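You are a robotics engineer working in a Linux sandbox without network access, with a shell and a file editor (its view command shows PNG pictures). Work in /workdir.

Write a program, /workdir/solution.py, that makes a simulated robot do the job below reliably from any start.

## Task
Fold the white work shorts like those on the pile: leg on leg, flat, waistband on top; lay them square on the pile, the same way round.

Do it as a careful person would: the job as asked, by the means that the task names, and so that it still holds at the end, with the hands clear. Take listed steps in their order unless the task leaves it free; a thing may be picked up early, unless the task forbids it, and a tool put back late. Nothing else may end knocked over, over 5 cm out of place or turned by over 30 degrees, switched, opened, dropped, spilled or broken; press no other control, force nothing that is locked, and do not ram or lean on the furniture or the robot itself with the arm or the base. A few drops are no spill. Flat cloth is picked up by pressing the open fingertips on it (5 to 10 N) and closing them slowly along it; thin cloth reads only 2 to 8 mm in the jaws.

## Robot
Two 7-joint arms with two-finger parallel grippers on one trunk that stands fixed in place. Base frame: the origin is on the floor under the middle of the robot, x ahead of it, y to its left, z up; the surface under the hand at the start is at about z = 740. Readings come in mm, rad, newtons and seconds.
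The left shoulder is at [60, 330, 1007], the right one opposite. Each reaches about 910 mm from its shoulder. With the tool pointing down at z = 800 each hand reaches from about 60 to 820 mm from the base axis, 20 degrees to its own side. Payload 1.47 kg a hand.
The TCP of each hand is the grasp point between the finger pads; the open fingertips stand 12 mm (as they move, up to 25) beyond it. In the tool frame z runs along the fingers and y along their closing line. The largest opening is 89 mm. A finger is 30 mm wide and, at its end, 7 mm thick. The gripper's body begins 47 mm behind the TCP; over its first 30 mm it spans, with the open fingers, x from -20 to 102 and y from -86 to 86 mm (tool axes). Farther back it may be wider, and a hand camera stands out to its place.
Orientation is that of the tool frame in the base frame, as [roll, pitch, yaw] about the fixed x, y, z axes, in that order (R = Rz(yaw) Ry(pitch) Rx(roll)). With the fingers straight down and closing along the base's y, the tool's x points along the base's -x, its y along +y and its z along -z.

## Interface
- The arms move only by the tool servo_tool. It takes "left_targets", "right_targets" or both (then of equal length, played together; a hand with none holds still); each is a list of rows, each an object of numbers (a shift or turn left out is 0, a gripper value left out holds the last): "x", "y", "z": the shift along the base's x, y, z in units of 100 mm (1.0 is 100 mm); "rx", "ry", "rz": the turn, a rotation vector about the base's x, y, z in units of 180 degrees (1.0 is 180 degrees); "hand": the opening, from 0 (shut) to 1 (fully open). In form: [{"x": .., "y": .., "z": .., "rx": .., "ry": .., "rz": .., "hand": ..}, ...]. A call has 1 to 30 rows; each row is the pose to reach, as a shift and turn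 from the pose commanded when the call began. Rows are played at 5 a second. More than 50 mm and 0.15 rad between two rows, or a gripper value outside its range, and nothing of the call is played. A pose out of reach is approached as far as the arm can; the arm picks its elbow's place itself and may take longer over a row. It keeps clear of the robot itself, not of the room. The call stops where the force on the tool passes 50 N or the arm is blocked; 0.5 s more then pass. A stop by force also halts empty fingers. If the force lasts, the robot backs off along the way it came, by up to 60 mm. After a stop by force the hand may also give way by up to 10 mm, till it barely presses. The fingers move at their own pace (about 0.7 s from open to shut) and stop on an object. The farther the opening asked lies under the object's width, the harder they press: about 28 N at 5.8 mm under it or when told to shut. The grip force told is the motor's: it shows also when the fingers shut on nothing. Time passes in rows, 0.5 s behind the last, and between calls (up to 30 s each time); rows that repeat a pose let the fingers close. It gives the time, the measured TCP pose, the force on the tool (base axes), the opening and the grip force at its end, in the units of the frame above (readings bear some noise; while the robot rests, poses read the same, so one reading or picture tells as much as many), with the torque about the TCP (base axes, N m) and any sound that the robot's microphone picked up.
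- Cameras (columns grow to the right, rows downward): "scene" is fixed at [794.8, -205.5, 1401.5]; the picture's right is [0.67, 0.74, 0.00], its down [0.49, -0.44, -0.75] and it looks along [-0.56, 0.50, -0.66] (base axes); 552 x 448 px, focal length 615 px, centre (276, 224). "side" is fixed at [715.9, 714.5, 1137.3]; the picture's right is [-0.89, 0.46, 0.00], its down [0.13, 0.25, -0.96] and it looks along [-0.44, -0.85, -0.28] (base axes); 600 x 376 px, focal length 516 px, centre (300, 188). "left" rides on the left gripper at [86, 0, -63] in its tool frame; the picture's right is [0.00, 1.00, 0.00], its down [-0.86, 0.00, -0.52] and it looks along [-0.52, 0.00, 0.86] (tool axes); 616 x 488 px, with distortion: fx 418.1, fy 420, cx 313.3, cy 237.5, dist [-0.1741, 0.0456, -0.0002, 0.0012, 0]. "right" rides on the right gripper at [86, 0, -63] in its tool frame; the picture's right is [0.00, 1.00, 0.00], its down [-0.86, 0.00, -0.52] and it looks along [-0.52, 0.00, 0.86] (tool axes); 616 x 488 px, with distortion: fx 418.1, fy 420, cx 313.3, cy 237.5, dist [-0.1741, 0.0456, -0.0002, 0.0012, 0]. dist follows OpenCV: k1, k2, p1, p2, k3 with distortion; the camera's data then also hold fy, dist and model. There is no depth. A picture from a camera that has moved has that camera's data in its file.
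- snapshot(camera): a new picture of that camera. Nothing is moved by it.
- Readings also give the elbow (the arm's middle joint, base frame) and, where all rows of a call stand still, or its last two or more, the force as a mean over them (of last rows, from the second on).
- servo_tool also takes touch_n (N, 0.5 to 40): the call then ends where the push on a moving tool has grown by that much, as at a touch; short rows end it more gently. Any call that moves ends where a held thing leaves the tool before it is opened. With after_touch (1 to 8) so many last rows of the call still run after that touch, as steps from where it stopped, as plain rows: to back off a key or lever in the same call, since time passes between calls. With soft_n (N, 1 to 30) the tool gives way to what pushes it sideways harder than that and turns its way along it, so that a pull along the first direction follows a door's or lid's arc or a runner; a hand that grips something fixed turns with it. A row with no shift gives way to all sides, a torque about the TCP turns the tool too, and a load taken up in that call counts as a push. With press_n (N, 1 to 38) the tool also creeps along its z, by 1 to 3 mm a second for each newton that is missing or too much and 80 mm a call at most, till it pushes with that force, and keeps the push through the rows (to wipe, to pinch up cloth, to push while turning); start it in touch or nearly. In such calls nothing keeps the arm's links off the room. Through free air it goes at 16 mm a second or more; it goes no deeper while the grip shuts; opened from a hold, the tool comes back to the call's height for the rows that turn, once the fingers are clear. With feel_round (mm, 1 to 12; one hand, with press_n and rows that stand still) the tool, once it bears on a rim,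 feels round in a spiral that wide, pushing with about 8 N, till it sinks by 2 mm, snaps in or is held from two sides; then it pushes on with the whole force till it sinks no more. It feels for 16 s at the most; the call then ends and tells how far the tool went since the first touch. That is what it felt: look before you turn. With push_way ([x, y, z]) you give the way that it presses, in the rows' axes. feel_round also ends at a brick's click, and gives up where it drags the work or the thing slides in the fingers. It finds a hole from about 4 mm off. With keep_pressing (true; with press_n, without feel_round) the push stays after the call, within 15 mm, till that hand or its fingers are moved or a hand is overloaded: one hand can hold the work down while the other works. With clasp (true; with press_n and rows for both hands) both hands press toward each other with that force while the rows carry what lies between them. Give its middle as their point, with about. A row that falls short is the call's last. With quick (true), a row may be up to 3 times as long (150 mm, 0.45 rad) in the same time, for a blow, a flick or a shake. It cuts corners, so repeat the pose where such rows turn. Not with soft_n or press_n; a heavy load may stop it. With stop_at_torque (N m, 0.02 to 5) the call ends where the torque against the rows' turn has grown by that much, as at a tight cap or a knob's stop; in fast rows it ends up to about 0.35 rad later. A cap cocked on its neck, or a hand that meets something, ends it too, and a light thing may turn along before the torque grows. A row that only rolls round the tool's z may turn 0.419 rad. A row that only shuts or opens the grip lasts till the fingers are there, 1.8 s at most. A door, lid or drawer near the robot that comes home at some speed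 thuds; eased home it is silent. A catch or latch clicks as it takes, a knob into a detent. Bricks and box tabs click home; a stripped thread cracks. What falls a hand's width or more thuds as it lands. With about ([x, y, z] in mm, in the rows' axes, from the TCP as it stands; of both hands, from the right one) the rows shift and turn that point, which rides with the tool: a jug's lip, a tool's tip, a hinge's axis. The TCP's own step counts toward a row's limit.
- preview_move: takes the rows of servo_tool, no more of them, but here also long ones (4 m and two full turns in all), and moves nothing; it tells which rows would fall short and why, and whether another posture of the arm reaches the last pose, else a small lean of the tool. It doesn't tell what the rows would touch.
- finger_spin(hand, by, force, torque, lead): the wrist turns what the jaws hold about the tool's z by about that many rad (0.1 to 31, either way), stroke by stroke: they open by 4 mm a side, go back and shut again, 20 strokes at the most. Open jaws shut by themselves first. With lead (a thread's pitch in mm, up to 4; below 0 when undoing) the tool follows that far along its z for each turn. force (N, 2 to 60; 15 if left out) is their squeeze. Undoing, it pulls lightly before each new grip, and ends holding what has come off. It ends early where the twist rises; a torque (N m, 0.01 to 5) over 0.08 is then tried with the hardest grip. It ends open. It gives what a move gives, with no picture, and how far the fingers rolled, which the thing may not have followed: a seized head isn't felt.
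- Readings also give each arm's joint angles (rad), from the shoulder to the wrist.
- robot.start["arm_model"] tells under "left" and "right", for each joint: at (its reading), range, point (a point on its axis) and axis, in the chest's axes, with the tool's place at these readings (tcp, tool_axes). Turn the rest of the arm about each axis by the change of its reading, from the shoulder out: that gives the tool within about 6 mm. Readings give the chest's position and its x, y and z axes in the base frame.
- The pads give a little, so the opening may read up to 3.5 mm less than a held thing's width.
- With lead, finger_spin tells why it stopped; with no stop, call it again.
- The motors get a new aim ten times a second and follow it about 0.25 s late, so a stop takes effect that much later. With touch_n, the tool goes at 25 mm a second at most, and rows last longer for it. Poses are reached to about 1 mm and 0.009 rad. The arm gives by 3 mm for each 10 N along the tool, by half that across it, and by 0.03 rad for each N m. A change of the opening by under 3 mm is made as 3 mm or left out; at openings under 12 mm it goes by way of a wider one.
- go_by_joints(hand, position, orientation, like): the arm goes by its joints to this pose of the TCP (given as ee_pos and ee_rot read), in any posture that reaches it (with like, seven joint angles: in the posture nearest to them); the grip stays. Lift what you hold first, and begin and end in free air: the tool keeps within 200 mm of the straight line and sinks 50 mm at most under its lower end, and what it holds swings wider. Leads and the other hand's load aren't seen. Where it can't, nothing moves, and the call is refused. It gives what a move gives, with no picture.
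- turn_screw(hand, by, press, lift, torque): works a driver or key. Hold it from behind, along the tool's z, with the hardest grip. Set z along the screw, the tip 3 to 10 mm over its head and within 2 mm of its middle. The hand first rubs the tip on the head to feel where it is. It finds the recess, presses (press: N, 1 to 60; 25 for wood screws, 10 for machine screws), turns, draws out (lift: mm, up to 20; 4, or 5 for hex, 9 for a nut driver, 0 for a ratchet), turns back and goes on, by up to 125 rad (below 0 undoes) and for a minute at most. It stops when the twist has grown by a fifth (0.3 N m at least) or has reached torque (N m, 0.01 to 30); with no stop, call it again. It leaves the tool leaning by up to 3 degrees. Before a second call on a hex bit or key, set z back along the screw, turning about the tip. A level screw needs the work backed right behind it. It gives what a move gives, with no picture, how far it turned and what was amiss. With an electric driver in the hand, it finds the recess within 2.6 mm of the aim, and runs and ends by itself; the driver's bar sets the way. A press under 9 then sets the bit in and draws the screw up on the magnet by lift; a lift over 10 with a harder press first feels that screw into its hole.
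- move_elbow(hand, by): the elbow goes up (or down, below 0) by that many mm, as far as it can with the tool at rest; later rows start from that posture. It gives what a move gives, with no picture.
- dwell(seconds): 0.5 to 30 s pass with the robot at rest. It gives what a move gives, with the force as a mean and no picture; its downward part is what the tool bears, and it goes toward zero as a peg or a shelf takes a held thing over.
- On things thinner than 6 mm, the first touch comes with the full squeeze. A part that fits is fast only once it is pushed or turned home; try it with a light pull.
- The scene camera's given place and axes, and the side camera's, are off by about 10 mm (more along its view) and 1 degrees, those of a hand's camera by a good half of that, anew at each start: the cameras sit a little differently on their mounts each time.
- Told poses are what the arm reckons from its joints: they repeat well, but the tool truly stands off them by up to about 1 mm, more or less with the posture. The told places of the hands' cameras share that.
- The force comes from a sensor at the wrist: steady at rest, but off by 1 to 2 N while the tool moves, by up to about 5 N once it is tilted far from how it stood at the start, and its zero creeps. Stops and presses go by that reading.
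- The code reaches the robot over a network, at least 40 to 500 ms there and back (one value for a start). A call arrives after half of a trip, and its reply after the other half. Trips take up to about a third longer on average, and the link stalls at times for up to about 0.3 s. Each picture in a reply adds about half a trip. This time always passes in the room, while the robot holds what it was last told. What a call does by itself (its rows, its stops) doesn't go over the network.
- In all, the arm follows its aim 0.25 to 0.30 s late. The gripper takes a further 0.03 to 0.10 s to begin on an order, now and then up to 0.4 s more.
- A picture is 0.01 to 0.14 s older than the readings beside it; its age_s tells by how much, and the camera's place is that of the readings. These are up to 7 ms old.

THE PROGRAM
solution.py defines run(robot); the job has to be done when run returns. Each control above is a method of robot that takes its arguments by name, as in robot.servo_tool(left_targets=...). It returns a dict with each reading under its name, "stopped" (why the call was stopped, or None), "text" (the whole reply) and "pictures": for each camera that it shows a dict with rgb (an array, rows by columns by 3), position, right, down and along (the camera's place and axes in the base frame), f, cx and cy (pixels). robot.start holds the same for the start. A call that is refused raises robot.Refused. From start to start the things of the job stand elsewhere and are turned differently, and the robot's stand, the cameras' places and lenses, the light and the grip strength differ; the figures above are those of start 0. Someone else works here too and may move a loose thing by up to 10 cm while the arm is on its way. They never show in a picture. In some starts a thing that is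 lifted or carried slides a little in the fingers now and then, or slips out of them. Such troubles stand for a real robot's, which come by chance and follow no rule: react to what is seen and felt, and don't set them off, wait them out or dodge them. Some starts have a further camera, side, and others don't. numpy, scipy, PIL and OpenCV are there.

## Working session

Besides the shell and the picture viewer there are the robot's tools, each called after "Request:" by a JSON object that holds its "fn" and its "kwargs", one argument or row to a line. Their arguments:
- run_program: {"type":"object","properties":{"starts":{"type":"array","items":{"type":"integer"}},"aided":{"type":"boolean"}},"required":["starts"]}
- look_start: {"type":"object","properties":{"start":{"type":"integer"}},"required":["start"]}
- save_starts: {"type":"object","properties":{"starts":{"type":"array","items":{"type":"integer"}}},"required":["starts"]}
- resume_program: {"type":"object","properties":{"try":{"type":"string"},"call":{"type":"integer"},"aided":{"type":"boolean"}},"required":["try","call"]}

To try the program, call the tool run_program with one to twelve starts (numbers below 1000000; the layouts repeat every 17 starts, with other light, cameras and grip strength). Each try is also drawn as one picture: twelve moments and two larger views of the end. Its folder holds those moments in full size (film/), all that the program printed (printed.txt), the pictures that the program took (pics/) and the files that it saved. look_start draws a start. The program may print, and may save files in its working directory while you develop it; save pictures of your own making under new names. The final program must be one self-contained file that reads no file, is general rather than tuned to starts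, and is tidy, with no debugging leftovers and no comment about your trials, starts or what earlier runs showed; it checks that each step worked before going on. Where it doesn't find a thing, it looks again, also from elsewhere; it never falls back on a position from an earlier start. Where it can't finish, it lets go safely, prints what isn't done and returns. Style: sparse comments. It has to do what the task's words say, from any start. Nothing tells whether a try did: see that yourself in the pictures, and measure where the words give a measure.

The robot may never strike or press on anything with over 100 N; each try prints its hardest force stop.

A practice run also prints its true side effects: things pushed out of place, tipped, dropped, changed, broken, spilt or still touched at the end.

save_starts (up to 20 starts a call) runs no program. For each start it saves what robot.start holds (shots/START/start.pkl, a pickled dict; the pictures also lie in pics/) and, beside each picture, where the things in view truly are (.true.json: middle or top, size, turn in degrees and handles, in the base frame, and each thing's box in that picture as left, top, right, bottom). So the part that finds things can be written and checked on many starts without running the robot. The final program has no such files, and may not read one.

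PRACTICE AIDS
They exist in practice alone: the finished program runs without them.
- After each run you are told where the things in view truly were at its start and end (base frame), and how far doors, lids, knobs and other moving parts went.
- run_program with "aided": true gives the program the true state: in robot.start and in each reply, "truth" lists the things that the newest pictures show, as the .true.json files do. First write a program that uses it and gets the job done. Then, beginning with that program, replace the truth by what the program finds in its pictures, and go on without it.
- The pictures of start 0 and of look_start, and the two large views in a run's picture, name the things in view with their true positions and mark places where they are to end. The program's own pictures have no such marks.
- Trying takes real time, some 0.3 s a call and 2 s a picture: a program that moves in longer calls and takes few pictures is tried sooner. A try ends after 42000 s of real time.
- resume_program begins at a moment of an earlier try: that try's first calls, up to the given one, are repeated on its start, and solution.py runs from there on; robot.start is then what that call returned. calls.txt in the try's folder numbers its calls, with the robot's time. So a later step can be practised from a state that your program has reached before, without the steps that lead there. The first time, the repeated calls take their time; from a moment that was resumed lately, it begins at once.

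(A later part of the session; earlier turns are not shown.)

```bash
cd /workdir && ls && cat main.py
```

```text
b3.py
cal.py
devtail.py
dry.py
dry2.py
dry3.py
endview.py
frame.py
kin.py
ld.py
lib.py
log.txt
main.py
mk.sh
mont.py
off.py
pics
runs
shots
show.py
solution.py
stage.py
start0
t1.py
t2.py
tc.py
tc2.py
tools.py
vis.py
"""Spreads the work shorts, folds them leg on leg and lays them, folded across, on the pile."""
from types import SimpleNamespace

import cv2
import numpy as np
from scipy.ndimage import gaussian_filter1d, grey_closing, map_coordinates
from scipy.optimize import least_squares, minimize
from scipy.spatial.transform import Rotation as Rot

HANDS = ('left', 'right')
SIDE = {'left': 1, 'right': -1}
SHOULDER = {h: np.array([60., 330. * SIDE[h]]) for h in HANDS}
TABLE, TABLE_DEPTH, PILE_TOP = 740., 640., 772.
TIP = 22.  # shut fingertips beyond the TCP
CAMERA = np.array([86., 0., -63.])
GRIPPER = np.array([[x, y, z] for x in (-20, 102) for y in (-86, 86) for z in (-47, -77)]
                   + [[x, y, -200] for x in (-65, 65) for y in (-65, 65)], float)
FINGERS_IN_VIEW = [np.array([[0, 300], [150, 300], [200, 345], [200, 488], [0, 488]]),
                   np.array([[616, 300], [470, 300], [420, 345], [420, 488], [616, 488]])]
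# Outline of a folded pair, as (toward the waistband, toward the middle fold).
FOLDED = np.array([[135, 154], [133, -36], [95, -36], [65, -54], [65, -130], [52, -130],
                   [52, -147], [-103, -134], [-132, -119], [-131, 154]], float)
FOLD_LENGTH = 270.
PEG = True
REVERSE = True
END_LEAN = 0.


class Trouble(Exception):
    """A step did not work."""


def norm(v):
    return np.linalg.norm(v, axis=-1)


def unit(v):
    return np.asarray(v, float) / max(norm(v), 1e-9)


def vec(a):
    return np.array([np.cos(a), np.sin(a)])


def ang(v):
    return np.arctan2(v[1], v[0])


def left_of(v):
    return np.array([-v[1], v[0]])


def wrap(a, period=2 * np.pi):
    return (a + period / 2) % period - period / 2


def axes(a):
    return np.array([vec(a), left_of(vec(a))])


# A pose is [x, y, z, yaw, lean x, lean y]; without lean the fingers point straight down.

def pose(xy, z, yaw, lean=(0, 0)):
    return np.array([xy[0], xy[1], z, yaw, lean[0], lean[1]], float)


def orient(p):
    return Rot.from_rotvec([p[5], -p[4], 0]) * Rot.from_euler('xz', [np.pi, p[3]])


def bearing(h, xy):
    return ang(xy[:2] - SHOULDER[h])


def span(h, p):
    """Shoulder to wrist; the arm is straight at 650."""
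    z = orient(p).apply([0, 0, 1])
    d = p[:3] - 247 * z - np.r_[SHOULDER[h], 1007]
    return np.hypot(d @ z, norm(d - (d @ z) * z) - 76)


def hold(h, xy, z, yaw, lean=(0, 0), limit=628):
    """The pose that has the fingertips here, leaning as much as the reach asks."""
    p, out = pose(xy, z, yaw, lean), vec(bearing(h, xy))
    while True:
        p[:3] = np.r_[xy, z] - TIP * orient(p).apply([0, 0, 1])
        if span(h, p) < limit or p[4:] @ out > 1.0 + .3 * min(1, (z - TABLE) / 300):
            break
        p[4:] += .03 * out
    p[2] = max(p[2], TABLE + 12 - orient(p).apply(GRIPPER)[:, 2].min())
    return p


def jaws(h, xy, along, yaw=None):
    """The pose for a pinch that closes along a line, with both fingertips down."""
    yaw = bearing(h, xy) if yaw is None else yaw
    p = pose(xy, TABLE + 28, yaw + wrap(ang(along) + np.pi / 2 - yaw, np.pi))
    out = vec(p[3]) * np.sign(vec(p[3]) @ vec(bearing(h, xy)))
    while span(h, p) > 635 and norm(p[4:]) < .75:
        p[4:] += .03 * out
        p[:2] = xy - 25 * p[4:]
    return p


def eye(h, xy, height, yaw):
    """The pose that shows this point in the part of the picture that the fingers leave free."""
    out = vec(bearing(h, xy))
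    for back in range(0, 500, 15):
        p = pose(xy, 0, yaw, .36 * vec(yaw) + np.arctan2(back, height) * out)
        p[:3] = np.r_[xy - back * out, TABLE + height] - orient(p).apply(CAMERA)
        if span(h, p) < 625:
            break
    return p


def parked(h):
    return pose([370, 450 * SIDE[h]], 1150, 0, (.5, 0))


class View:
    """A picture from a hand's camera."""

    def __init__(self, data, mount=np.zeros(6)):
        self.data = data
        told = np.c_[data['right'], data['down'], data['along']]
        self.place = data['position'] + told @ mount[:3]
        self.axes = told @ Rot.from_rotvec(mount[3:] / 500).as_matrix()
        self.lens = np.array([[data['f'], 0, data['cx']], [0, data['fy'], data['cy']], [0, 0, 1]])

    def pixels(self, xy, z):
        q = (np.concatenate([xy, np.full_like(xy[..., :1], z)], -1) - self.place) @ self.axes
        x, y = np.moveaxis(q[..., :2] / np.maximum(q[..., 2:], 1), -1, 0)
        k1, k2, p1, p2, k3 = self.data['dist']
        r = np.minimum(x * x + y * y, 4)
        g = 1 + r * (k1 + r * (k2 + r * k3))
        n = [x * g + 2 * p1 * x * y + p2 * (r + 2 * x * x), y * g + p1 * (r + 2 * y * y) + 2 * p2 * x * y]
        return np.stack(n, -1) * self.lens.diagonal()[:2] + self.lens[:2, 2]

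    def points(self, uv, z):
        n = cv2.undistortPoints(np.asarray(uv, float).reshape(-1, 1, 2), self.lens, np.array(self.data['dist']))
        ray = np.c_[n[:, 0], np.ones(len(n))] @ self.axes.T
        return (self.place + ray * (z - self.place[2]) / np.minimum(ray[:, 2:], -.05))[:, :2]

    def sample(self, image, xy, z):
        uv = self.pixels(xy, z)
        return map_coordinates(image, [uv[..., 1], uv[..., 0]], order=1, output=float)

    def colours(self, blur):
        return np.log(cv2.GaussianBlur(self.data['rgb'].astype(np.float32), (0, 0), blur) + 4)

    def clear(self):
        mask = np.pad(np.ones(np.array(self.data['rgb'].shape[:2]) - 8, np.uint8), 4)
        return cv2.fillPoly(mask, FINGERS_IN_VIEW, 0)

    def cloth(self, edge):
        """Mask of what is white and lies on the brown table."""
        colours = self.colours(.9)
        tint, blue = colours[..., 0] - colours[..., 2], colours[..., 2]
        x = self.points(np.indices(tint.shape)[::-1].transpose(1, 2, 0), TABLE)[:, 0].reshape(tint.shape)
        table = (x > edge + 6) & (x < edge + TABLE_DEPTH) & (self.clear() > 0)
        wood = table & (tint > .42)
        if wood.sum() < 500:
            return np.zeros(tint.shape, np.uint8)
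        pale = table & (tint < np.median(tint[wood]) - .3) & (blue > np.median(blue[wood]) + .3)
        if pale.sum() < 500:
            return np.zeros(tint.shape, np.uint8)
        white = np.median(blue[pale])
        floor = np.where(table, min(np.median(blue[wood]) + .1, white - .9), white - .42)
        mask = (tint < .55 * np.median(tint[pale]) + .45 * np.median(tint[wood])) & (blue > floor)
        mask &= (x > edge - 45) & (x < edge + TABLE_DEPTH) & (cv2.dilate(self.clear(), disk(7)) > 0)
        return cv2.morphologyEx(mask.astype(np.uint8), cv2.MORPH_OPEN, disk(5))

    def specks(self, edge):
        """Pixel places of the table top's light specks."""
        colours = self.colours(.5)
        tint = cv2.medianBlur(np.clip((colours[..., 0] - colours[..., 2]) * 200, 0, 255).astype(np.uint8), 15)
        wood = cv2.erode((tint > 84).astype(np.uint8) & self.clear(), disk(9))
        light = colours[..., 1] + colours[..., 2]
        d = cv2.GaussianBlur(light, (0, 0), 1.1) - cv2.GaussianBlur(light, (0, 0), 4)
        v, u = np.nonzero((d == cv2.dilate(d, disk(7))) & (d > .2) & (wood > 0))
        v, u = (k[np.argsort(-d[v, u])[:200]] for k in (v, u))
        if not len(u):
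            return np.zeros((1, 2))
        before, after = np.c_[d[v, u - 1], d[v - 1, u]], np.c_[d[v, u + 1], d[v + 1, u]]
        uv = np.c_[u, v] + (before - after) / (2 * (before + after - 2 * d[v, u, None]) - 1e-6)
        return uv[self.points(uv, TABLE)[:, 0] > edge + 10]


def disk(n):
    return cv2.getStructuringElement(cv2.MORPH_ELLIPSE, (n, n))


def grid(xs, ys):
    return np.stack(np.meshgrid(xs, ys, indexing='ij'), -1).astype(float)


def table_edge(views):
    xs, steps = np.arange(100, 520, 2.), []
    for view in views:
        red = view.sample(view.colours(1)[..., 0], grid(xs, view.place[1] + np.arange(-120, 120, 4)), TABLE)
        steps.append(np.where(red[:-4] > 0, red[4:] - red[:-4], 0))
    return xs[2 + np.argmax(np.percentile(np.hstack(steps), 30, axis=1))]


def mount_error(pictures, edge):
    """Shift and turn of a camera on its mount that make the table's specks agree between pictures."""
    specks = [View(p).specks(edge) for p in pictures]

    def on_table(mount):
        return [View(p, mount).points(s, TABLE) for p, s in zip(pictures, specks)]

    def misfit(mount):
        seen = on_table(mount)
        miss = np.concatenate([seen[i][a] - seen[j][b] for i, j, a, b in pairs])
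        return np.r_[(miss / np.sqrt(1 + norm(miss)[:, None] * 5 / radius)).ravel(), mount * .15]

    mount = np.zeros(6)
    for radius in (32, 8, 3):
        seen, pairs = on_table(mount), []
        for i in range(len(seen)):
            for j in range(i):
                shift = seen[i][:, None] - seen[j]
                a, b = np.nonzero(norm(shift) < radius)
                like = np.c_[shift[a, b], seen[i][a] * .03]
                votes = (norm(like[:, None] - like) < 3.5).sum(1)
                agreed = votes >= max(4, .6 * votes.max(initial=0) * (radius > 10))
                pairs.append((i, j, a[agreed], b[agreed]))
        if sum(len(p[2]) for p in pairs) < 15:
            return np.zeros(6)
        mount = least_squares(misfit, mount).x
    return mount if np.abs(mount).max() < 35 else np.zeros(6)


def resample(polygon, step):
    closed = np.r_[polygon, polygon[:1]]
    run = np.r_[0, np.cumsum(norm(np.diff(closed, axis=0)))]
    return np.stack([np.interp(np.arange(0, run[-1], step), run, c) for c in closed.T], -1)


def find_pile(view, edge):
    """Place (x, y, turn) of the folded pairs' outline, and how well it fits, up to 1."""
    signed = cv2.GaussianBlur((view.cloth(edge) * 2. - 1) * view.clear(), (0, 0), 1.5)
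    rim = resample(FOLDED, 8)
    inward = np.array([left_of(unit(d)) for d in np.roll(rim, 1, 0) - np.roll(rim, -1, 0)])

    def fit(place, depth):
        inside, outside = (view.sample(signed, place[..., None, :2] + (rim + d * inward) @ turn, PILE_TOP)
                           for d in (depth, -depth) for turn in [axes(place.flat[2])])
        return (inside - outside).mean(-1) / 2

    spots = grid(np.arange(edge + 130, edge + 520, 14), view.place[1] + np.arange(-400, 400, 14)).reshape(-1, 2)
    spots = spots[view.sample(signed, spots, PILE_TOP) > .5]
    if not len(spots):
        return None, 0
    tries = np.array([np.c_[spots, np.full(len(spots), a)] for a in np.arange(-.8, .81, .1)])
    place = tries.reshape(-1, 3)[np.argmax([fit(t, 16) for t in tries])]
    for depth in (10, 4, 1):
        first = place + np.r_[[np.zeros(3)], np.diag([depth, depth, depth / 200])]
        place = minimize(lambda p: -fit(p, depth), place, method='Nelder-Mead', options={'initial_simplex': first}).x
    return place, fit(place, 10)


def waist_corners(view, outline):
    """Square corners of the outline with the waistband's stitching, as (score, tip, along band, along seam)."""
    n, shade = len(outline), view.colours(.5)[..., 1]
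    ahead, behind = np.roll(outline, -14, 0) - outline, np.roll(outline, 14, 0) - outline
    bend = np.arctan2(ahead[:, 0] * behind[:, 1] - ahead[:, 1] * behind[:, 0], (ahead * behind).sum(1)) % (2 * np.pi)
    free = view.sample(view.clear(), outline, TABLE + 8) > .99
    found = []
    for i in np.nonzero(bend < 2.2)[0]:
        if bend[i] > bend[np.arange(i - 12, i + 13) % n].min() or not free[np.arange(i - 25, i + 26) % n].all():
            continue
        a, b = (outline[(i + way * np.arange(40)) % n] for way in (1, -1))
        da, db = (unit(s[13:20].mean(0) - s[4:10].mean(0)) for s in (a, b))
        square = np.exp(-((np.arccos(da @ db) - 1.66) / .3) ** 2)
        if square < .05:
            continue
        tip = a[4:20].mean(0) + da * np.linalg.solve(np.c_[da, -db], b[4:20].mean(0) - a[4:20].mean(0))[0]
        sharp = 1 / (1 + (norm(outline - tip).min() / 2.6) ** 4)
        for seam, band, down in ((a, db, da), (b, da, db)):
            outward = (seam[38] - tip) @ unit(down * (down @ band) - band)
            straight = np.exp(-(max(outward - 2, 0) / 3) ** 2)
            best = 0
            for slant in (-.3, -.15, 0, .15):
                strip = tip + grid(np.arange(8, 60, .5), np.arange(6, 20)) @ [down, band + slant * down]
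                shades = gaussian_filter1d(view.sample(shade, strip, TABLE + 8), 2, axis=1)
                lines = np.percentile(np.minimum(grey_closing(shades, (21, 1)) - shades, .12), 40, axis=1)
                lines = gaussian_filter1d(lines, 5)
                best = max(best, lines[52:80].max() - np.median(lines))
            found.append((np.tanh(best * 40) * square * sharp * straight, (tip + outline[i]) / 2, band, down))
    return sorted(found, key=lambda c: -c[0])


def extreme(outline, near, way, radius=50):
    close = outline[norm(outline - near) < radius]
    if not len(close):
        raise Trouble('a corner of the shorts is not where it was laid')
    return close[np.argmax(close @ way)]


class Arms:
    """Moves, pinches and pictures."""

    def __init__(self, robot):
        self.robot, self.state = robot, robot.start
        self.mount = {h: np.zeros(6) for h in HANDS}

    def at(self, h):
        place, turn = np.array(self.state[h + '_ee_pos']), Rot.from_euler('xyz', self.state[h + '_ee_rot'])
        z = turn.apply([0, 0, 1])
        lean = np.arccos(np.clip(-z[2], -1, 1)) * unit(z[:2])
        yaw = ang((Rot.from_rotvec([-lean[1], lean[0], 0]) * turn).apply([1, 0, 0]))
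        return np.r_[place, bearing(h, place) + wrap(yaw - bearing(h, place)), lean]

    def tip(self, h):
        p = self.at(h)
        return p[:3] + TIP * orient(p).apply([0, 0, 1])

    def holds(self, h):
        return 1.2 < self.state[h + '_width'] < 25

    def move(self, *goals, step=46, opening=None, **options):
        """Through these poses, each {hand: pose}; True if nothing stopped it."""
        now = {h: self.at(h) for goal in goals for h in goal}
        rows = []
        for goal in goals:
            shift = {h: goal.get(h, now[h]) - now[h] for h in now}
            turn = .36 if options.get('quick') else .115
            n = int(max(1 + max(norm(d[:3]) / step, norm(d[3:]) / turn) for d in shift.values()))
            rows += [{h: now[h] + shift[h] * (i + 1) / n for h in now} for i in range(n)]
            now = rows[-1]
        for first in range(0, len(rows), 30):
            targets = {}
            for h in now:
                start = self.at(h)
                steps = [np.r_[(r[h] - start)[:3] / 100, (orient(r[h]) * orient(start).inv()).as_rotvec() / np.pi]
                         for r in rows[first:first + 30]]
                hand = {} if opening is None else {'hand': opening}
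                targets[h + '_targets'] = [dict(zip(('x', 'y', 'z', 'rx', 'ry', 'rz'), s.tolist()), **hand) for s in steps]
            try:
                self.state = self.robot.servo_tool(**targets, **options)
            except self.robot.Refused:
< truncated lines 373-511 >
...ambda o: cv2.pointPolygonTest(o.astype(np.float32), tuple(map(float, near)), True))

    def place_to_spread(self):
        """Middle of the waistband of the spread shorts."""
        low, high = self.room + 320, self.pile_outline()[:, 1].min() - 320
        return np.array([max(730, self.edge + 500), np.clip(0, low, high) if low < high else (low + high) / 2])

    def take(self, h, xy, along, inward, yaw=None, **options):
        other = HANDS[h == 'left']
        if not self.arms.holds(other) and norm((self.arms.at(other) - parked(other))[:3]) > 20:
            self.arms.travel({other: parked(other)})
        for deeper in (0, 7, 14):
            if self.arms.pinch({h: jaws(h, xy + deeper * inward, along, yaw)}, **options):
                return
            self.arms.release({h: -inward})
        raise Trouble('the fingers got no cloth')

    def inspect(self, tip):
        view = self.arms.look('left', tip, 290)
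        return [c for c in waist_corners(view, self.outline([view], tip)) if norm(c[1] - tip) < 25]

    def take_first_corner(self):
        """Returns the yaw at which the held waistband runs off to the right."""
        arms = self.arms
        for _ in range(4):
            view = arms.look('left', self.shorts, 520)
            outline = self.outline([view], self.shorts)
            moved, self.shorts = norm(outline.mean(0) - self.shorts), outline.mean(0)
            if moved > 60:
                continue
            tips = []
            for _, tip, _, _ in waist_corners(view, outline):
                tips += [tip] * all(norm(tip - t) > 10 for t in tips)
            seen = [c for tip in tips[:3] for c in self.inspect(tip)]
            best = self.inspect(max(seen, key=lambda c: c[0])[1]) if seen else []
            if best and best[0][0] > .4:
                _, tip, band, seam = best[0]
                turn = wrap(-np.pi / 2 - ang(band))
                if PEG:
                    self.take('left', tip + 9 * band + 9 * seam, left_of(band), seam, np.pi / 2 - turn)
                else:
                    inward = unit(band + seam)
                    self.take('left', tip + 9 * inward, inward, inward)
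                    turn += .5
                return arms.at('left')[3] + turn
        raise Trouble('no corner of the waistband was found')

    def take_second_corner(self, yaw):
        """Trails the hanging shorts over the table so that the far end of the waistband lies free."""
        arms, way = self.arms, axes(np.pi / 2 - .5)
        start = np.array([max(300, self.edge + 20), max(self.room + 130, self.place_to_spread()[1] - 220, -230)])
        arms.carry({'left': hold('left', arms.tip('left')[:2], 870, arms.at('left')[3])})
        for turn in (-.93, -.45, -1.4) if PEG else (-1.43, -.95, -1.9):
            path = [(0, 0, 1395, 0), (300, 0, 1130, 0), (370, -125, 1090, 0), (500, -85, 950, .25), (600, 0, 860, .5)]
            arms.carry(*[{'left': hold('left', start + (a, b) @ way, z, yaw + turn, -lean * way[0], 622)}
                         for a, b, z, lean in path])
            near, grip = start + (350, -150) @ way, arms.tip('left')[:2]
            view = arms.look('right', near, 450, alone=False)
            for score, tip, band, seam in waist_corners(view, self.outline([view], near)):
                if score > .1 and 240 < norm(grip - tip) < 390 and band @ unit(grip - tip) > .5 and seam @ left_of(band) > 0:
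                    turn = wrap(np.pi / 2 - ang(band))
                    if PEG:
                        self.take('right', tip + 14 * band + 8 * seam, left_of(band), seam, -np.pi / 2 - turn)
                    else:
                        self.take('right', tip + 6 * band + 16 * seam, band, band)
                    return arms.at('right')[3] + turn
            arms.travel({'right': parked('right')})
        raise Trouble('the second corner of the waistband was not found')

    def lay_flat(self, yaws):
        """Hangs the shorts from both waist corners, stretches the waistband and lays them down."""
        arms, (x, y) = self.arms, self.place_to_spread()

        def both(x, z, half, lean=0):
            return {h: hold(h, np.array([x, y + SIDE[h] * half]), z, yaws[h], (lean, 0), 622) for h in HANDS}

        tips = {h: arms.tip(h)[:2] for h in HANDS}
        middle = (tips['left'] + tips['right']) / 2
        half, near = min(150, norm(tips['left'] - middle)), max(250, x - 520)
        start = near + 340 * REVERSE
        arms.carry({h: hold(h, t + 15 * unit(middle - t), 880, arms.at(h)[3]) for h, t in tips.items()},
                   both(start, 1245, half, .2))
        arms.move(both(start, 1245, 195, .2), step=5, touch_n=5)
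        half = (arms.tip('left') - arms.tip('right'))[1] / 2 - 3
        if REVERSE:
            arms.carry(both(start - 40, 1200, half, .1), both(near + 10, 900, half), both(near, 1245, half, .2))
        arms.carry(both(near + 45, 1200, half, .1), both(x - 230, 980, half), both(x - 15, 765, half))
        arms.release({h: (1, .3 * SIDE[h]) if PEG else (.5, .8 * SIDE[h]) for h in HANDS})
        return {h: np.array([x, y + SIDE[h] * (half + 10)]) for h in HANDS}

    def overview(self, middle):
        h = 'left' if middle[1] > -60 else 'right'
        return [self.arms.look(h, middle + (x, 0), 560, 0) for x in (110, -130)]

    def measure_flat(self, corners):
        """Corners and axes of the spread shorts, and how much each leg lacks of its width."""
        middle = (corners['left'] + corners['right']) / 2 - (240, 0)
        outline = self.outline(self.overview(middle), middle + (100, 0))
        waist = {h: extreme(outline, corners[h], (1, SIDE[h])) for h in HANDS}
        frame = axes(ang(waist['left'] - waist['right']) - np.pi / 2)
        flat = SimpleNamespace(waist=waist, frame=frame, top=(waist['left'] + waist['right']) / 2, hem={}, inner={}, lack={})
        up, across = ((outline - flat.top) @ frame.T).T
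        if norm(waist['left'] - waist['right']) < 300 or not 430 < -up.min() < 540:
            raise Trouble('the shorts did not open')
        for h in HANDS:
            out = across * SIDE[h]
            cuts = [np.sort(np.r_[0, out[(np.abs(up - u) < .7) & (out > -8)]]) for u in (-220, -320, -380, -435)]
            widths = [c[-1] - max(c[c < c[-1] - 50], default=0) for c in cuts]
            flat.lack[h] = max(np.subtract((250, 262, 257, 250), widths))
            flat.hem[h] = outline[np.argmax(out - up)]
            flat.inner[h] = outline[np.argmax(np.where(out > 0, -up - .7 * out, 0))]
        return flat

    def drag(self, h, to, rise):
        """Draws the pinched cloth along, a little over the table, and lets it go."""
        arms = self.arms
        start, yaw = arms.tip(h)[:2], arms.at(h)[3]
        arms.carry(*[{h: hold(h, start + (to - start) * t, z, yaw)} for t, z in ((.25, 762 + rise), (.75, 762 + rise), (1, 762))],
                   step=30)

    def smooth_leg(self, h, flat):
        """Unrolls a tucked edge by drawing the leg inward, then pulls its hem out straight."""
        far, out = flat.frame[0], SIDE[h] * flat.frame[1]
        if flat.lack[h] > 30:
            self.take(h, flat.inner[h] + 22 * out + 8 * far, far, far, -SIDE[h])
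            self.drag(h, self.arms.tip(h)[:2] - min(160, 30 + 2 * flat.lack[h]) * out + 25 * far, 45)
            self.arms.release({h: -far})
            flat.hem[h] = self.measure_flat(flat.waist).hem[h]
        self.take(h, flat.hem[h] - 4 * out + 17 * far, out, -out)
        self.drag(h, flat.top - 441 * far + 294 * out, 10)
        self.arms.release({h: out})
        return self.measure_flat(flat.waist)

    def spread(self):
        yaws = {'left': self.take_first_corner()}
        yaws['right'] = self.take_second_corner(yaws['left'])
        flat = self.measure_flat(self.lay_flat(yaws))
        for attempt in range(2):
            for h in HANDS:
                swung = h == 'right' and (flat.top - flat.hem[h]) @ flat.frame[1] < 275
                if flat.lack[h] > 25 or swung and not attempt:
                    flat = self.smooth_leg(h, flat)
        if max(flat.lack.values()) > 45:
            raise Trouble('the shorts did not lie flat')
        return flat

    def flip(self, h, to, rise, turn=0):
        """Carries the pinched corner over in an arc."""
        start, yaw = self.arms.tip(h)[:2], self.arms.at(h)[3]
        self.arms.carry(*[{h: hold(h, start + (to - start) * (1 - np.cos(t)) / 2 - (18 * np.sin(t), 0),
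                                   765 + rise * np.sin(t), yaw + turn * t / np.pi)}
                          for t in np.linspace(0, np.pi, 7)[1:]])

    def fold_leg_on_leg(self, flat):
        arms, (far, left), waist, middle, hem = self.arms, flat.frame, flat.waist, flat.top, flat.hem['right']
        h = min(HANDS, key=lambda k: max(norm(c - SHOULDER[k]) for c in waist.values()))
        self.take(h, waist['left'] - 2 * left - 14 * far, left, -left)
        self.flip(h, waist['right'] + 18 * left - 4 * far, 130)
        arms.release({h: -left})
        outline = self.outline(self.overview(middle - 240 * far), middle - 200 * far - 80 * left)
        corner = extreme(outline, middle - 280 * far + 230 * left, left, 130)
        self.take(h, corner - 8 * left, left, -left)
        self.flip(h, hem + 18 * far + 9 * left, 165, -np.pi / 4)
        arms.release({h: -.4 * (far + left)})
        return middle - 235 * far - 140 * left

    def measure_half(self, middle):
        """Ends of the line along which the halved shorts are to be folded across."""
        outline = self.outline(self.overview(middle), middle)
        top, corner = (outline[np.argmax(outline @ way)] for way in ((1, 1.2), (1, -.35)))
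        xs = top[0] - np.arange(40, 240, 20)
        slope = np.polyfit(xs, [outline[np.abs(outline[:, 0] - x) < 2, 1].max(initial=-999) for x in xs], 1)
        frame = axes(np.arctan(slope[0]))
        local = (outline - top) @ frame.T
        if not (400 < -local[:, 0].min() < 530 and 240 < np.ptp(local[:, 1]) < 365 and local[:, 1].max() < 55):
            raise Trouble('the legs do not lie on each other')
        seam = outline[local[:, 1] < -200]
        outer = seam[np.argmin(np.abs(norm(seam - corner) - np.hypot(FOLD_LENGTH + 6, 85)))]
        inner = top + (-FOLD_LENGTH, local[np.abs(local[:, 0] + 235) < 15, 1].max()) @ frame
        return inner, outer

    def lay_on_pile(self, inner, outer):
        """Lifts the halved shorts along the cross fold and trails them onto the pile, waistband first."""
        arms, across = self.arms, unit(inner - outer)
        if not arms.pinch({'left': jaws('left', inner - 19 * across, left_of(across), 1),
                           'right': jaws('right', outer + 22 * across, left_of(across), 1)}, .75):
            raise Trouble('the fingers got no cloth')
        tips = {h: arms.tip(h)[:2] for h in HANDS}
        gap = norm(tips['left'] - tips['right']) + 3
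        yaws = {h: arms.at(h)[3] - ang(across) for h in HANDS}

        def both(xy, z, across, lean=0):
            return {h: hold(h, xy - across * gap * (h == 'right'), z, yaws[h] + ang(across), -lean * left_of(across), 645)
                    for h in HANDS}

        far, left = axes(self.pile[2])
        goal = self.pile[:2] - 125 * far + 136 * left
        path = [(FOLD_LENGTH + 12, 300), (FOLD_LENGTH - 5, 262), (190, 205), (120, 145), (50, 72), (0, 20)]

        def aside(s, z):
            return next((o for o in range(0, 600, 5)
                         if span('right', both(goal + s * far - o * left, PILE_TOP + z, left)['right']) < 646), 600)

        # Where the right arm cannot reach, the shorts land beside their place and are drawn in afterwards.
        back = next((b for b in range(0, 200, 5) if aside(path[1][0] - b, path[1][1]) <= max(160, 2 * b)), 200)
        back = max(0, back - 10)
        needs = [max(aside(min(s, path[1][0]) - back, z), 2 * back) for s, z in path]
        offsets = np.maximum.accumulate(needs[::-1])[::-1]
        if span('right', both(goal + (path[0][0] - back) * far - offsets[0] * left, PILE_TOP + 300, left)['right']) > 646:
            path[0] = (path[1][0], 300)
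        start = both(tips['left'] - 40 * left_of(across), 1085, across)
        arms.carry(both(tips['left'], 850, across), start)
        ways = [both(goal + (s - back) * far - o * left, PILE_TOP + z - 25 * (back > 40) * (1 - s / 280), left, END_LEAN * (1 - s / 280))
                for (s, z), o in zip(path, offsets)]
        arms.carry(ways[0])
        arms.carry(*ways[1:])
        arms.release({h: -.5 * far for h in HANDS}, .4)
        arms.travel({'right': hold('right', np.array([420., 50]), 1000, .8)})
        return back * far + offsets[-1] * left

    def draw_in(self, shift):
        """Pulls the folded shorts by their middle fold to the pile's edge."""
        arms, (far, left) = self.arms, axes(self.pile[2])
        self.arms.look('left', self.pile[:2] - shift / 2, 560, self.pile[2])
        end = self.pile[:2] + 138 * left + min(50, -5 + 135 * (shift @ far) / (shift @ left)) * far
        self.take('left', end - shift, far, -left, self.pile[2] + 1, opening=.6, surface=PILE_TOP)
        yaw, way = arms.at('left')[3], unit(shift)
        arms.carry({'left': hold('left', end - shift + 15 * way, PILE_TOP + 40, yaw)},
                   {'left': hold('left', end, PILE_TOP + 40, yaw)},
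                   {'left': hold('left', end + 8 * way, PILE_TOP + 22, yaw)}, step=25)
        arms.release({'left': .5 * left}, .4)

    def overhang(self):
        """How far the shorts stand out over the pile's far, left, near and right edges."""
        view = self.arms.look('left', self.pile[:2], 560, self.pile[2])
        local = (self.outline([view], self.pile[:2], z=PILE_TOP + 8, with_pile=True) - self.pile[:2]) @ axes(self.pile[2]).T
        return np.r_[local.max(0) - FOLDED.max(0), FOLDED.min(0) - local.min(0)]

    def let_go(self):
        arms = self.arms
        holding = [h for h in HANDS if arms.holds(h)]
        if holding:
            spot, tips = self.place_to_spread() - (200, 0), {h: arms.tip(h) for h in holding}
            shift = spot - np.mean([t[:2] for t in tips.values()], 0)
            if max(t[2] for t in tips.values()) < 900:
                shift *= 0
            arms.move(*[{h: hold(h, t[:2] + shift, z or t[2], arms.at(h)[3]) for h, t in tips.items()} for z in (0, 830)])
        low = [h for h in HANDS if arms.tip(h)[2] < 900 or h in holding]
        if low:
            arms.release({h: (0, 0) for h in low})
        arms.travel({h: parked(h) for h in HANDS})

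    def attempt(self):
        inner, outer = self.measure_half(self.fold_leg_on_leg(self.spread()))
        self.locate_pile()
        shift = self.lay_on_pile(inner, outer)
        if norm(shift) > 12:
            self.draw_in(shift)
        return self.overhang()


def run(robot):
    job = Job(robot)
    try:
        job.survey()
        print('overhang', job.attempt())
    except Trouble as trouble:
        print(f'Not done: {trouble}.')
    job.let_go()
```

```bash
cd /workdir && cat devtail.py mk.sh ld.py stage.py endview.py
```

```text
# ---- development only ----
import builtins, time, zlib, functools, traceback
_LOG = open('log.txt', 'w'); _T0 = time.time(); _STACK = []
def _log(*a): builtins.print(*a, file=_LOG, flush=True)
def _fmt(v):
    if isinstance(v, SimpleNamespace): v = vars(v)
    if isinstance(v, dict): return '{' + ', '.join(f'{k}: {_fmt(x)}' for k, x in v.items()) + '}'
    if isinstance(v, (list, tuple)): return '[' + ', '.join(_fmt(x) for x in v[:6]) + ']'
    if isinstance(v, np.ndarray): return str(np.round(v, 2).tolist()) if v.size < 12 else f'<{v.shape}>'
    if isinstance(v, (float, np.floating)): return str(round(float(v), 2))
    return str(v) if isinstance(v, (int, str, bool, np.integer, type(None))) else '.'
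def _trace(fn, scope=True):
    @functools.wraps(fn)
    def g(*a, **k):
        if scope: _STACK.append(fn.__name__)
        try:
            r = fn(*a, **k); _log('=', fn.__name__, _fmt(r)); return r
        except Trouble as e:
            _log('= TROUBLE', fn.__name__, e); raise
        finally:
            if scope: _STACK.pop()
    return g
for _n, _f in list(vars(Job).items()):
    if callable(_f) and _n not in ('__init__', 'outline', 'outlines', 'pile_outline', 'place_to_spread', 'overview'): setattr(Job, _n, _trace(_f))
for _n in ('table_edge', 'mount_error', 'find_pile', 'waist_corners'): globals()[_n] = _trace(globals()[_n], False)
class _Robot:
    def __init__(s, r): s.r = r; s.start = r.start; s.Refused = r.Refused; s.n = 0; s.arms = Arms(r)
    def __getattr__(s, name):
        def call(**k):
            s.n += 1; r = getattr(s.r, name)(**k); tag = _STACK[-1] if _STACK else ''
            if name == 'snapshot':
                t = next((t for t in r.get('truth', []) if t['name'] == 'white work shorts'), None)
                p = [(t['centre'], t['yaw']) for t in r.get('truth', []) if t['name'].startswith('folded')]
                _log(f"snap {tag} ('{k['camera']}',)", {**({a: t[a] for a in ('own_corners', 'neck', 'lies_open', 'top_z', 'corners')} if t else {}), 'pile': p})
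                return r
            s.arms.state = r
            _log(s.n, '/'.join(_STACK[-2:]), name[:5], 't', r['time'], 'real', round(time.time() - _T0), *[
                f"| {h[0]} {np.round(s.arms.at(h)[:3]).astype(int).tolist()} {np.round(s.arms.at(h)[3:], 2).tolist()} F{round(float(norm(np.array(r[h + '_wrist_force']))), 1)} w{r[h + '_width']} q{np.round(r[h + '_joint angles'], 1).tolist()}"
                for h in HANDS if h + '_targets' in k or k.get('hand') == h])
            for l in r['text'].split('\n'):
                if l and not l.startswith(('left_', 'right_', 'time', 'chest', 'left joints', 'right joints', 'stops so')) and 'as much as was asked' not in l: _log('   !', l)
            if tag in SPY and name == 'servo_tool' and len(k.get('left_targets', k.get('right_targets'))) > 3 and not k.get('quick'):
                cam = 'side' if 'side' in s.start['pictures'] else 'scene'
                q = s.r.snapshot(camera=cam); t = next((t for t in q.get('truth', []) if t['name'] == 'white work shorts'), {})
                _log(f"snap spy_{tag} ('{cam}',)", {a: t.get(a) for a in ('own_corners', 'neck')})
            return r
        return call
SPY = ('lay_flat', 'lay_on_pile', 'drag')
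_run = run
def run(robot):
    rng = np.random.default_rng(zlib.crc32(robot.start['pictures']['left']['rgb'].tobytes()))
    START = {0: 493.8, 1: 400.4, 2: 434.3, 3: 385.5, 4: 459.7, 5: 423.3, 6: 415.6, 7: 431.2, 8: 386.4, 9: 418.8, 10: 428.4, 11: 384.7, 12: 395.2, 13: 419.0, 14: 434.0, 15: 399.7, 16: 423.8}
    _k = min(START, key=lambda k: abs(START[k] - robot.start['left_ee_pos'][0]))
    for name, values in VARIANTS.items():
        globals()[name] = values[_k] if isinstance(values, dict) else values[rng.integers(len(values))]; _log('variant', name, globals()[name])
    _log('left', robot.start['left_ee_pos'])
    _run(_Robot(robot))
#!/bin/bash
# mk.sh "{variants}" : development build
cat main.py devtail.py > solution.py; echo "VARIANTS = ${1:-dict()}" >> solution.py
import re, ast, json, numpy as np, cv2, stage, tools
from main import *
class Run:
    def __init__(s,r):
        s.r=r; s.k=int(r.split('start')[-1]); s.log=open(r+'/log.txt').read(); s.T=stage.tagged(r)
        m=[np.array(ast.literal_eval(x)) for x in re.findall(r'= mount_error (.*)',s.log)]
        s.mount=dict(zip(HANDS,m)); s.job=j=Job.__new__(Job)
        j.edge=float(re.findall(r'= table_edge (.*)',s.log)[1]); j.pile=np.array(ast.literal_eval(re.findall(r'= find_pile (.*)',s.log)[2])[0])
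        s.var=' '.join(re.findall(r'variant (.*)',s.log))
    def views(s,tags):
        out=[]
        for t,f,l in s.T:
            if t in tags.split('|'):
                v=View(tools.load(f),s.mount['left' if 'left' in f else 'right']); v.file=f; v.truth=ast.literal_eval(l[l.index('{'):]); v.tag=t; out.append(v)
        return out
def runs(n): return [Run(r) for r in stage.runs_of(n)]
def patch(views,origin,ax,xs,ys,z=748,norm_=True):
    P=origin+grid(xs,ys)@np.array(ax); out=np.zeros(P.shape[:2]+(3,),np.uint8); best=np.full(P.shape[:2],1e9)
    for v in views:
        uv=v.pixels(P,z).astype(np.float32); im=cv2.remap(v.data['rgb'],uv[...,0],uv[...,1],cv2.INTER_CUBIC)
        if norm_: im=np.clip(im*(225/np.percentile(v.data['rgb'],99)),0,255).astype(np.uint8)
        c=np.hypot(uv[...,0]-308,uv[...,1]-200)+1e4*(v.sample(v.clear(),P,z)<.5); k=c<best; out[k]=im[k]; best=np.minimum(best,c)
    return out
def label(im,t): cv2.putText(im,t,(4,14),0,.45,(255,0,255),1); return im
import sys, glob, os, re, numpy as np, cv2
from tools import *
def runs_of(n): return sorted(glob.glob(f'runs/{n}_*'),key=lambda s:int(s.split('start')[-1]))
def handpics(run):
    return [f for f in sorted(glob.glob(run+'/pics/*.png')) if ('left' in f or 'right' in f) and not os.path.basename(f).startswith('000')]
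def tagged(run):
    fs=[f for f in sorted(glob.glob(run+'/pics/*.png')) if not os.path.basename(f).startswith('000')]; out=[]
    for l in open(run+'/log.txt'):
        m=re.match(r"snap (.*?) ?\((.*?)\)",l)
        if m:
            for c in re.findall(r"'(\w+)'",m.group(2)):
                if fs and c in os.path.basename(fs[0]): out.append((m.group(1),fs.pop(0),l))
    return out
def top(f, z=750, size=700, res=1.6, at=None):
    c=load(f); p=c['position']+c['along']*(z-c['position'][2])/c['along'][2]
    if at is not None: p=p+np.r_[at,0]
    x1,y1=p[0]+size/2,p[1]+size/2
    return gridlines(ortho(c,x1-size,x1,y1-size,y1,z,res),x1,y1,res,100)
def sheet(n,tag,out,size=700,px=440,nc=4,z=750,at=None,raw=False):
    ims=[]
    for r in runs_of(n):
        for t,f,l in tagged(r):
            if t not in tag.split('|'): continue
            im=load(f)['rgb'] if raw else top(f,z,size,size/px,at)
            cv2.putText(im,r.split('_')[-1]+' '+os.path.basename(f)[:3]+' '+t,(60,50),0,.6,(255,0,255),2); ims.append(im)
    save(out,grid(ims,nc,px,int(px*.8) if raw else px))
from stage import *
import pickle
PILE={0:(506,550,4),1:(517,533,16),2:(509,604,-20),3:(575,303,-9),4:(447,506,16),5:(464,398,-2),6:(435,399,18),7:(596,423,15),8:(508,662,20),9:(468,496,21),10:(517,493,-21),12:(482,509,3),13:(614,336,-5),15:(493,601,0),16:(535,704,17)}
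def framed(f,pc,psi,z=788,size=440,res=.8):
    c=load(f); g=np.array([np.cos(psi),np.sin(psi)]); l=np.array([-g[1],g[0]])
    a=np.arange(size/2,-size/2,-res); A,B=np.meshgrid(a,a,indexing='ij')
    P=np.array(pc)+A[...,None]*g+B[...,None]*l
    uv=project(c,np.dstack([P,np.full_like(A,z)])).astype(np.float32)
    im=cv2.remap(c['rgb'],uv[...,0],uv[...,1],cv2.INTER_CUBIC)
    im=np.clip(im*(220/np.percentile(im,98)),0,255).astype(np.uint8)
    px=lambda b,a:(int((size/2-b)/res),int((size/2-a)/res))
    for m,col in ((0,(0,255,0)),(15,(255,255,0)),(-25,(0,200,255))):
        cv2.rectangle(im,px(158.5+m,139+m),px(-158.5-m,-139-m),col,1)
    return im
if __name__=='__main__':
    ims=[]
    for r in runs_of(sys.argv[1]):
        k=int(r.split('start')[-1])%17
        fs=[f for t,f,l in tagged(r) if t in sys.argv[2].split('|')]
        if not fs: continue
        x,y,a=PILE[k]; im=framed(fs[-1],(x,y),np.radians(a)); cv2.putText(im,r.split('_')[-1],(10,20),0,.6,(255,0,255),2); ims.append(im)
    save('pics/s1.png',grid(ims,3 if len(ims)<10 else 4))
```

```bash
cd /workdir && sed -n 292,440p main.py
```

```text
def extreme(outline, near, way, radius=50):
    close = outline[norm(outline - near) < radius]
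    if not len(close):
        raise Trouble('a corner of the shorts is not where it was laid')
    return close[np.argmax(close @ way)]


class Arms:
    """Moves, pinches and pictures."""

    def __init__(self, robot):
        self.robot, self.state = robot, robot.start
        self.mount = {h: np.zeros(6) for h in HANDS}

    def at(self, h):
        place, turn = np.array(self.state[h + '_ee_pos']), Rot.from_euler('xyz', self.state[h + '_ee_rot'])
        z = turn.apply([0, 0, 1])
        lean = np.arccos(np.clip(-z[2], -1, 1)) * unit(z[:2])
        yaw = ang((Rot.from_rotvec([-lean[1], lean[0], 0]) * turn).apply([1, 0, 0]))
        return np.r_[place, bearing(h, place) + wrap(yaw - bearing(h, place)), lean]

    def tip(self, h):
        p = self.at(h)
        return p[:3] + TIP * orient(p).apply([0, 0, 1])

    def holds(self, h):
        return 1.2 < self.state[h + '_width'] < 25

    def move(self, *goals, step=46, opening=None, **options):
        """Through these poses, each {hand: pose}; True if nothing stopped it."""
        now = {h: self.at(h) for goal in goals for h in goal}
        rows = []
        for goal in goals:
            shift = {h: goal.get(h, now[h]) - now[h] for h in now}
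            turn = .36 if options.get('quick') else .115
            n = int(max(1 + max(norm(d[:3]) / step, norm(d[3:]) / turn) for d in shift.values()))
            rows += [{h: now[h] + shift[h] * (i + 1) / n for h in now} for i in range(n)]
            now = rows[-1]
        for first in range(0, len(rows), 30):
            targets = {}
            for h in now:
                start = self.at(h)
                steps = [np.r_[(r[h] - start)[:3] / 100, (orient(r[h]) * orient(start).inv()).as_rotvec() / np.pi]
                         for r in rows[first:first + 30]]
                hand = {} if opening is None else {'hand': opening}
                targets[h + '_targets'] = [dict(zip(('x', 'y', 'z', 'rx', 'ry', 'rz'), s.tolist()), **hand) for s in steps]
            try:
                self.state = self.robot.servo_tool(**targets, **options)
            except self.robot.Refused:
                return False
            if self.state['stopped']:
                return False
        return True

    def carry(self, *goals, **options):
        done = self.move(*goals, **options)
        if not all(self.holds(h) for h in goals[-1]):
            raise Trouble('the cloth slipped out of the fingers')
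        if not done or any(norm((self.at(h) - p)[:3]) > 25 for h, p in goals[-1].items()):
            raise Trouble('an arm did not get through')

    def by_joints(self, h, p):
        try:
            self.state = self.robot.go_by_joints(hand=h, position=p[:3].tolist(), like=[0, -.3, 0, 1.9, 0, 1.3, 0],
                                                 orientation=orient(p).as_euler('xyz').tolist())
        except self.robot.Refused:
            self.move({h: p}, step=120, quick=True)

    def travel(self, goal, opening=1):
        """With empty hands through free air."""
        self.move(goal, goal, step=120, quick=True, opening=opening)
        for h, p in goal.items():
            if norm((self.at(h) - p)[:3]) > 12:
                self.by_joints(h, hold(h, p[:2], max(p[2], 950), p[3], p[4:]) if p[2] < 950 else p)
                self.move({h: p}, step=120, quick=True)

    def grip(self, hands, opening, **options):
        self.state = self.robot.servo_tool(**{h + '_targets': [{'hand': opening}] for h in hands}, **options)

    def pinch(self, goal, opening=.55, surface=TABLE):
        """Presses the open fingertips on the cloth and shuts them; True if each hand has cloth."""
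        def at(z):
            return {h: np.r_[p[:2], surface + z, p[3:]] for h, p in goal.items()}

        self.travel({h: hold(h, p[:2], surface + 130, p[3], p[4:]) for h, p in goal.items()}, opening)
        self.move(at(70), at(46), step=60, quick=True)
        if any(norm((self.at(h) - p)[:3]) > 12 for h, p in at(46).items()):
            raise Trouble('the cloth is out of reach')
        for h in goal:
            self.move({h: at(10)[h]}, step=5, touch_n=4)
        self.grip(goal, 0, press_n=7)
        return all(self.holds(h) for h in goal)

    def release(self, ways, opening=.45):
        """Opens these hands and draws each off, first a little along its way."""
        self.grip(ways, opening)
        now = {h: (self.tip(h), self.at(h)) for h in ways}
        self.move(*[{h: hold(h, t[:2] + np.multiply(ways[h], off), t[2] + up, p[3], p[4:], 645) for h, (t, p) in now.items()}
                    for off, up in ((22, 28), (28, 110))])

    def picture(self, h):
        return View(self.robot.snapshot(camera=h)['pictures'][h], self.mount[h])

    def look(self, h, xy, height, yaw=None, alone=True):
        goal = {k: parked(k) for k in HANDS if alone}
        goal[h] = eye(h, xy, height, bearing(h, xy) if yaw is None else yaw)
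        self.travel(goal)
        return self.picture(h)


class Job:
    def __init__(self, robot):
        self.arms = Arms(robot)
        self.edge = self.pile = self.shorts = self.room = None
        self.tried = []

    def survey(self):
        """Finds the table's edge, the pile, the shorts and the free room, and calibrates the cameras."""
        arms, pictures = self.arms, {h: [] for h in HANDS}

        def both(left, right):
            arms.travel({'left': eye('left', *left), 'right': eye('right', *right)})
            for h in HANDS:
                pictures[h].append(arms.picture(h).data)

        for h in HANDS:
            arms.by_joints(h, parked(h))
        both((np.array([500., 420]), 600, 0), (np.array([500., -180]), 600, 0))
        self.edge = table_edge([View(pictures[h][0]) for h in HANDS])
        middle = self.edge + 260
        both((np.array([middle, 480]), 420, -.9), (np.array([middle, -250]), 400, .9))
        both((np.array([middle, 330]), 480, .7), (np.array([middle, -450]), 500, -.4))
        arms.mount = {h: mount_error(pictures[h], self.edge) for h in HANDS}
        views = [View(p, arms.mount[h]) for h in HANDS for p in pictures[h]]
        self.edge = table_edge(views[::3])
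        self.pile = max((find_pile(v, self.edge) for v in views[::3]), key=lambda f: f[1])[0]
        self.locate_pile()
        self.locate_shorts(views[::3])
        things = [o for o in self.outlines(views[3::2], 100)
                  if o[:, 1].mean() < self.shorts[1] - 230 and self.edge < o[:, 0].mean() < self.edge + 540]
        self.room = max([o[:, 1].max() + 30 for o in things] + [-620])

    def locate_pile(self):
        spots = [] if self.pile is None else [self.pile]
        for spot in spots + [np.array([self.edge + 280, y, 0]) for y in (600, 300, 0)]:
            place, fit = find_pile(self.arms.look('left', spot[:2], 520, spot[2]), self.edge)
            if fit > .5 and norm(place[:2] - spot[:2]) > 40:
```

```bash
cd /workdir && sed -i 's/PILE={0:/PILE={11:(636,322,-10),14:(580,460,2),0:/' endview.py && python endview.py 009 overhang && ls runs | tail -14 && ls runs/009_*start0
```

```text
008_start7
008_start8
009_start0
009_start1
009_start11
009_start13
009_start14
009_start15
009_start16
009_start2
009_start3
009_start6
009_start7
009_start8
calls.txt
film
film.png
log.txt
pics
printed.txt
solution.py
```

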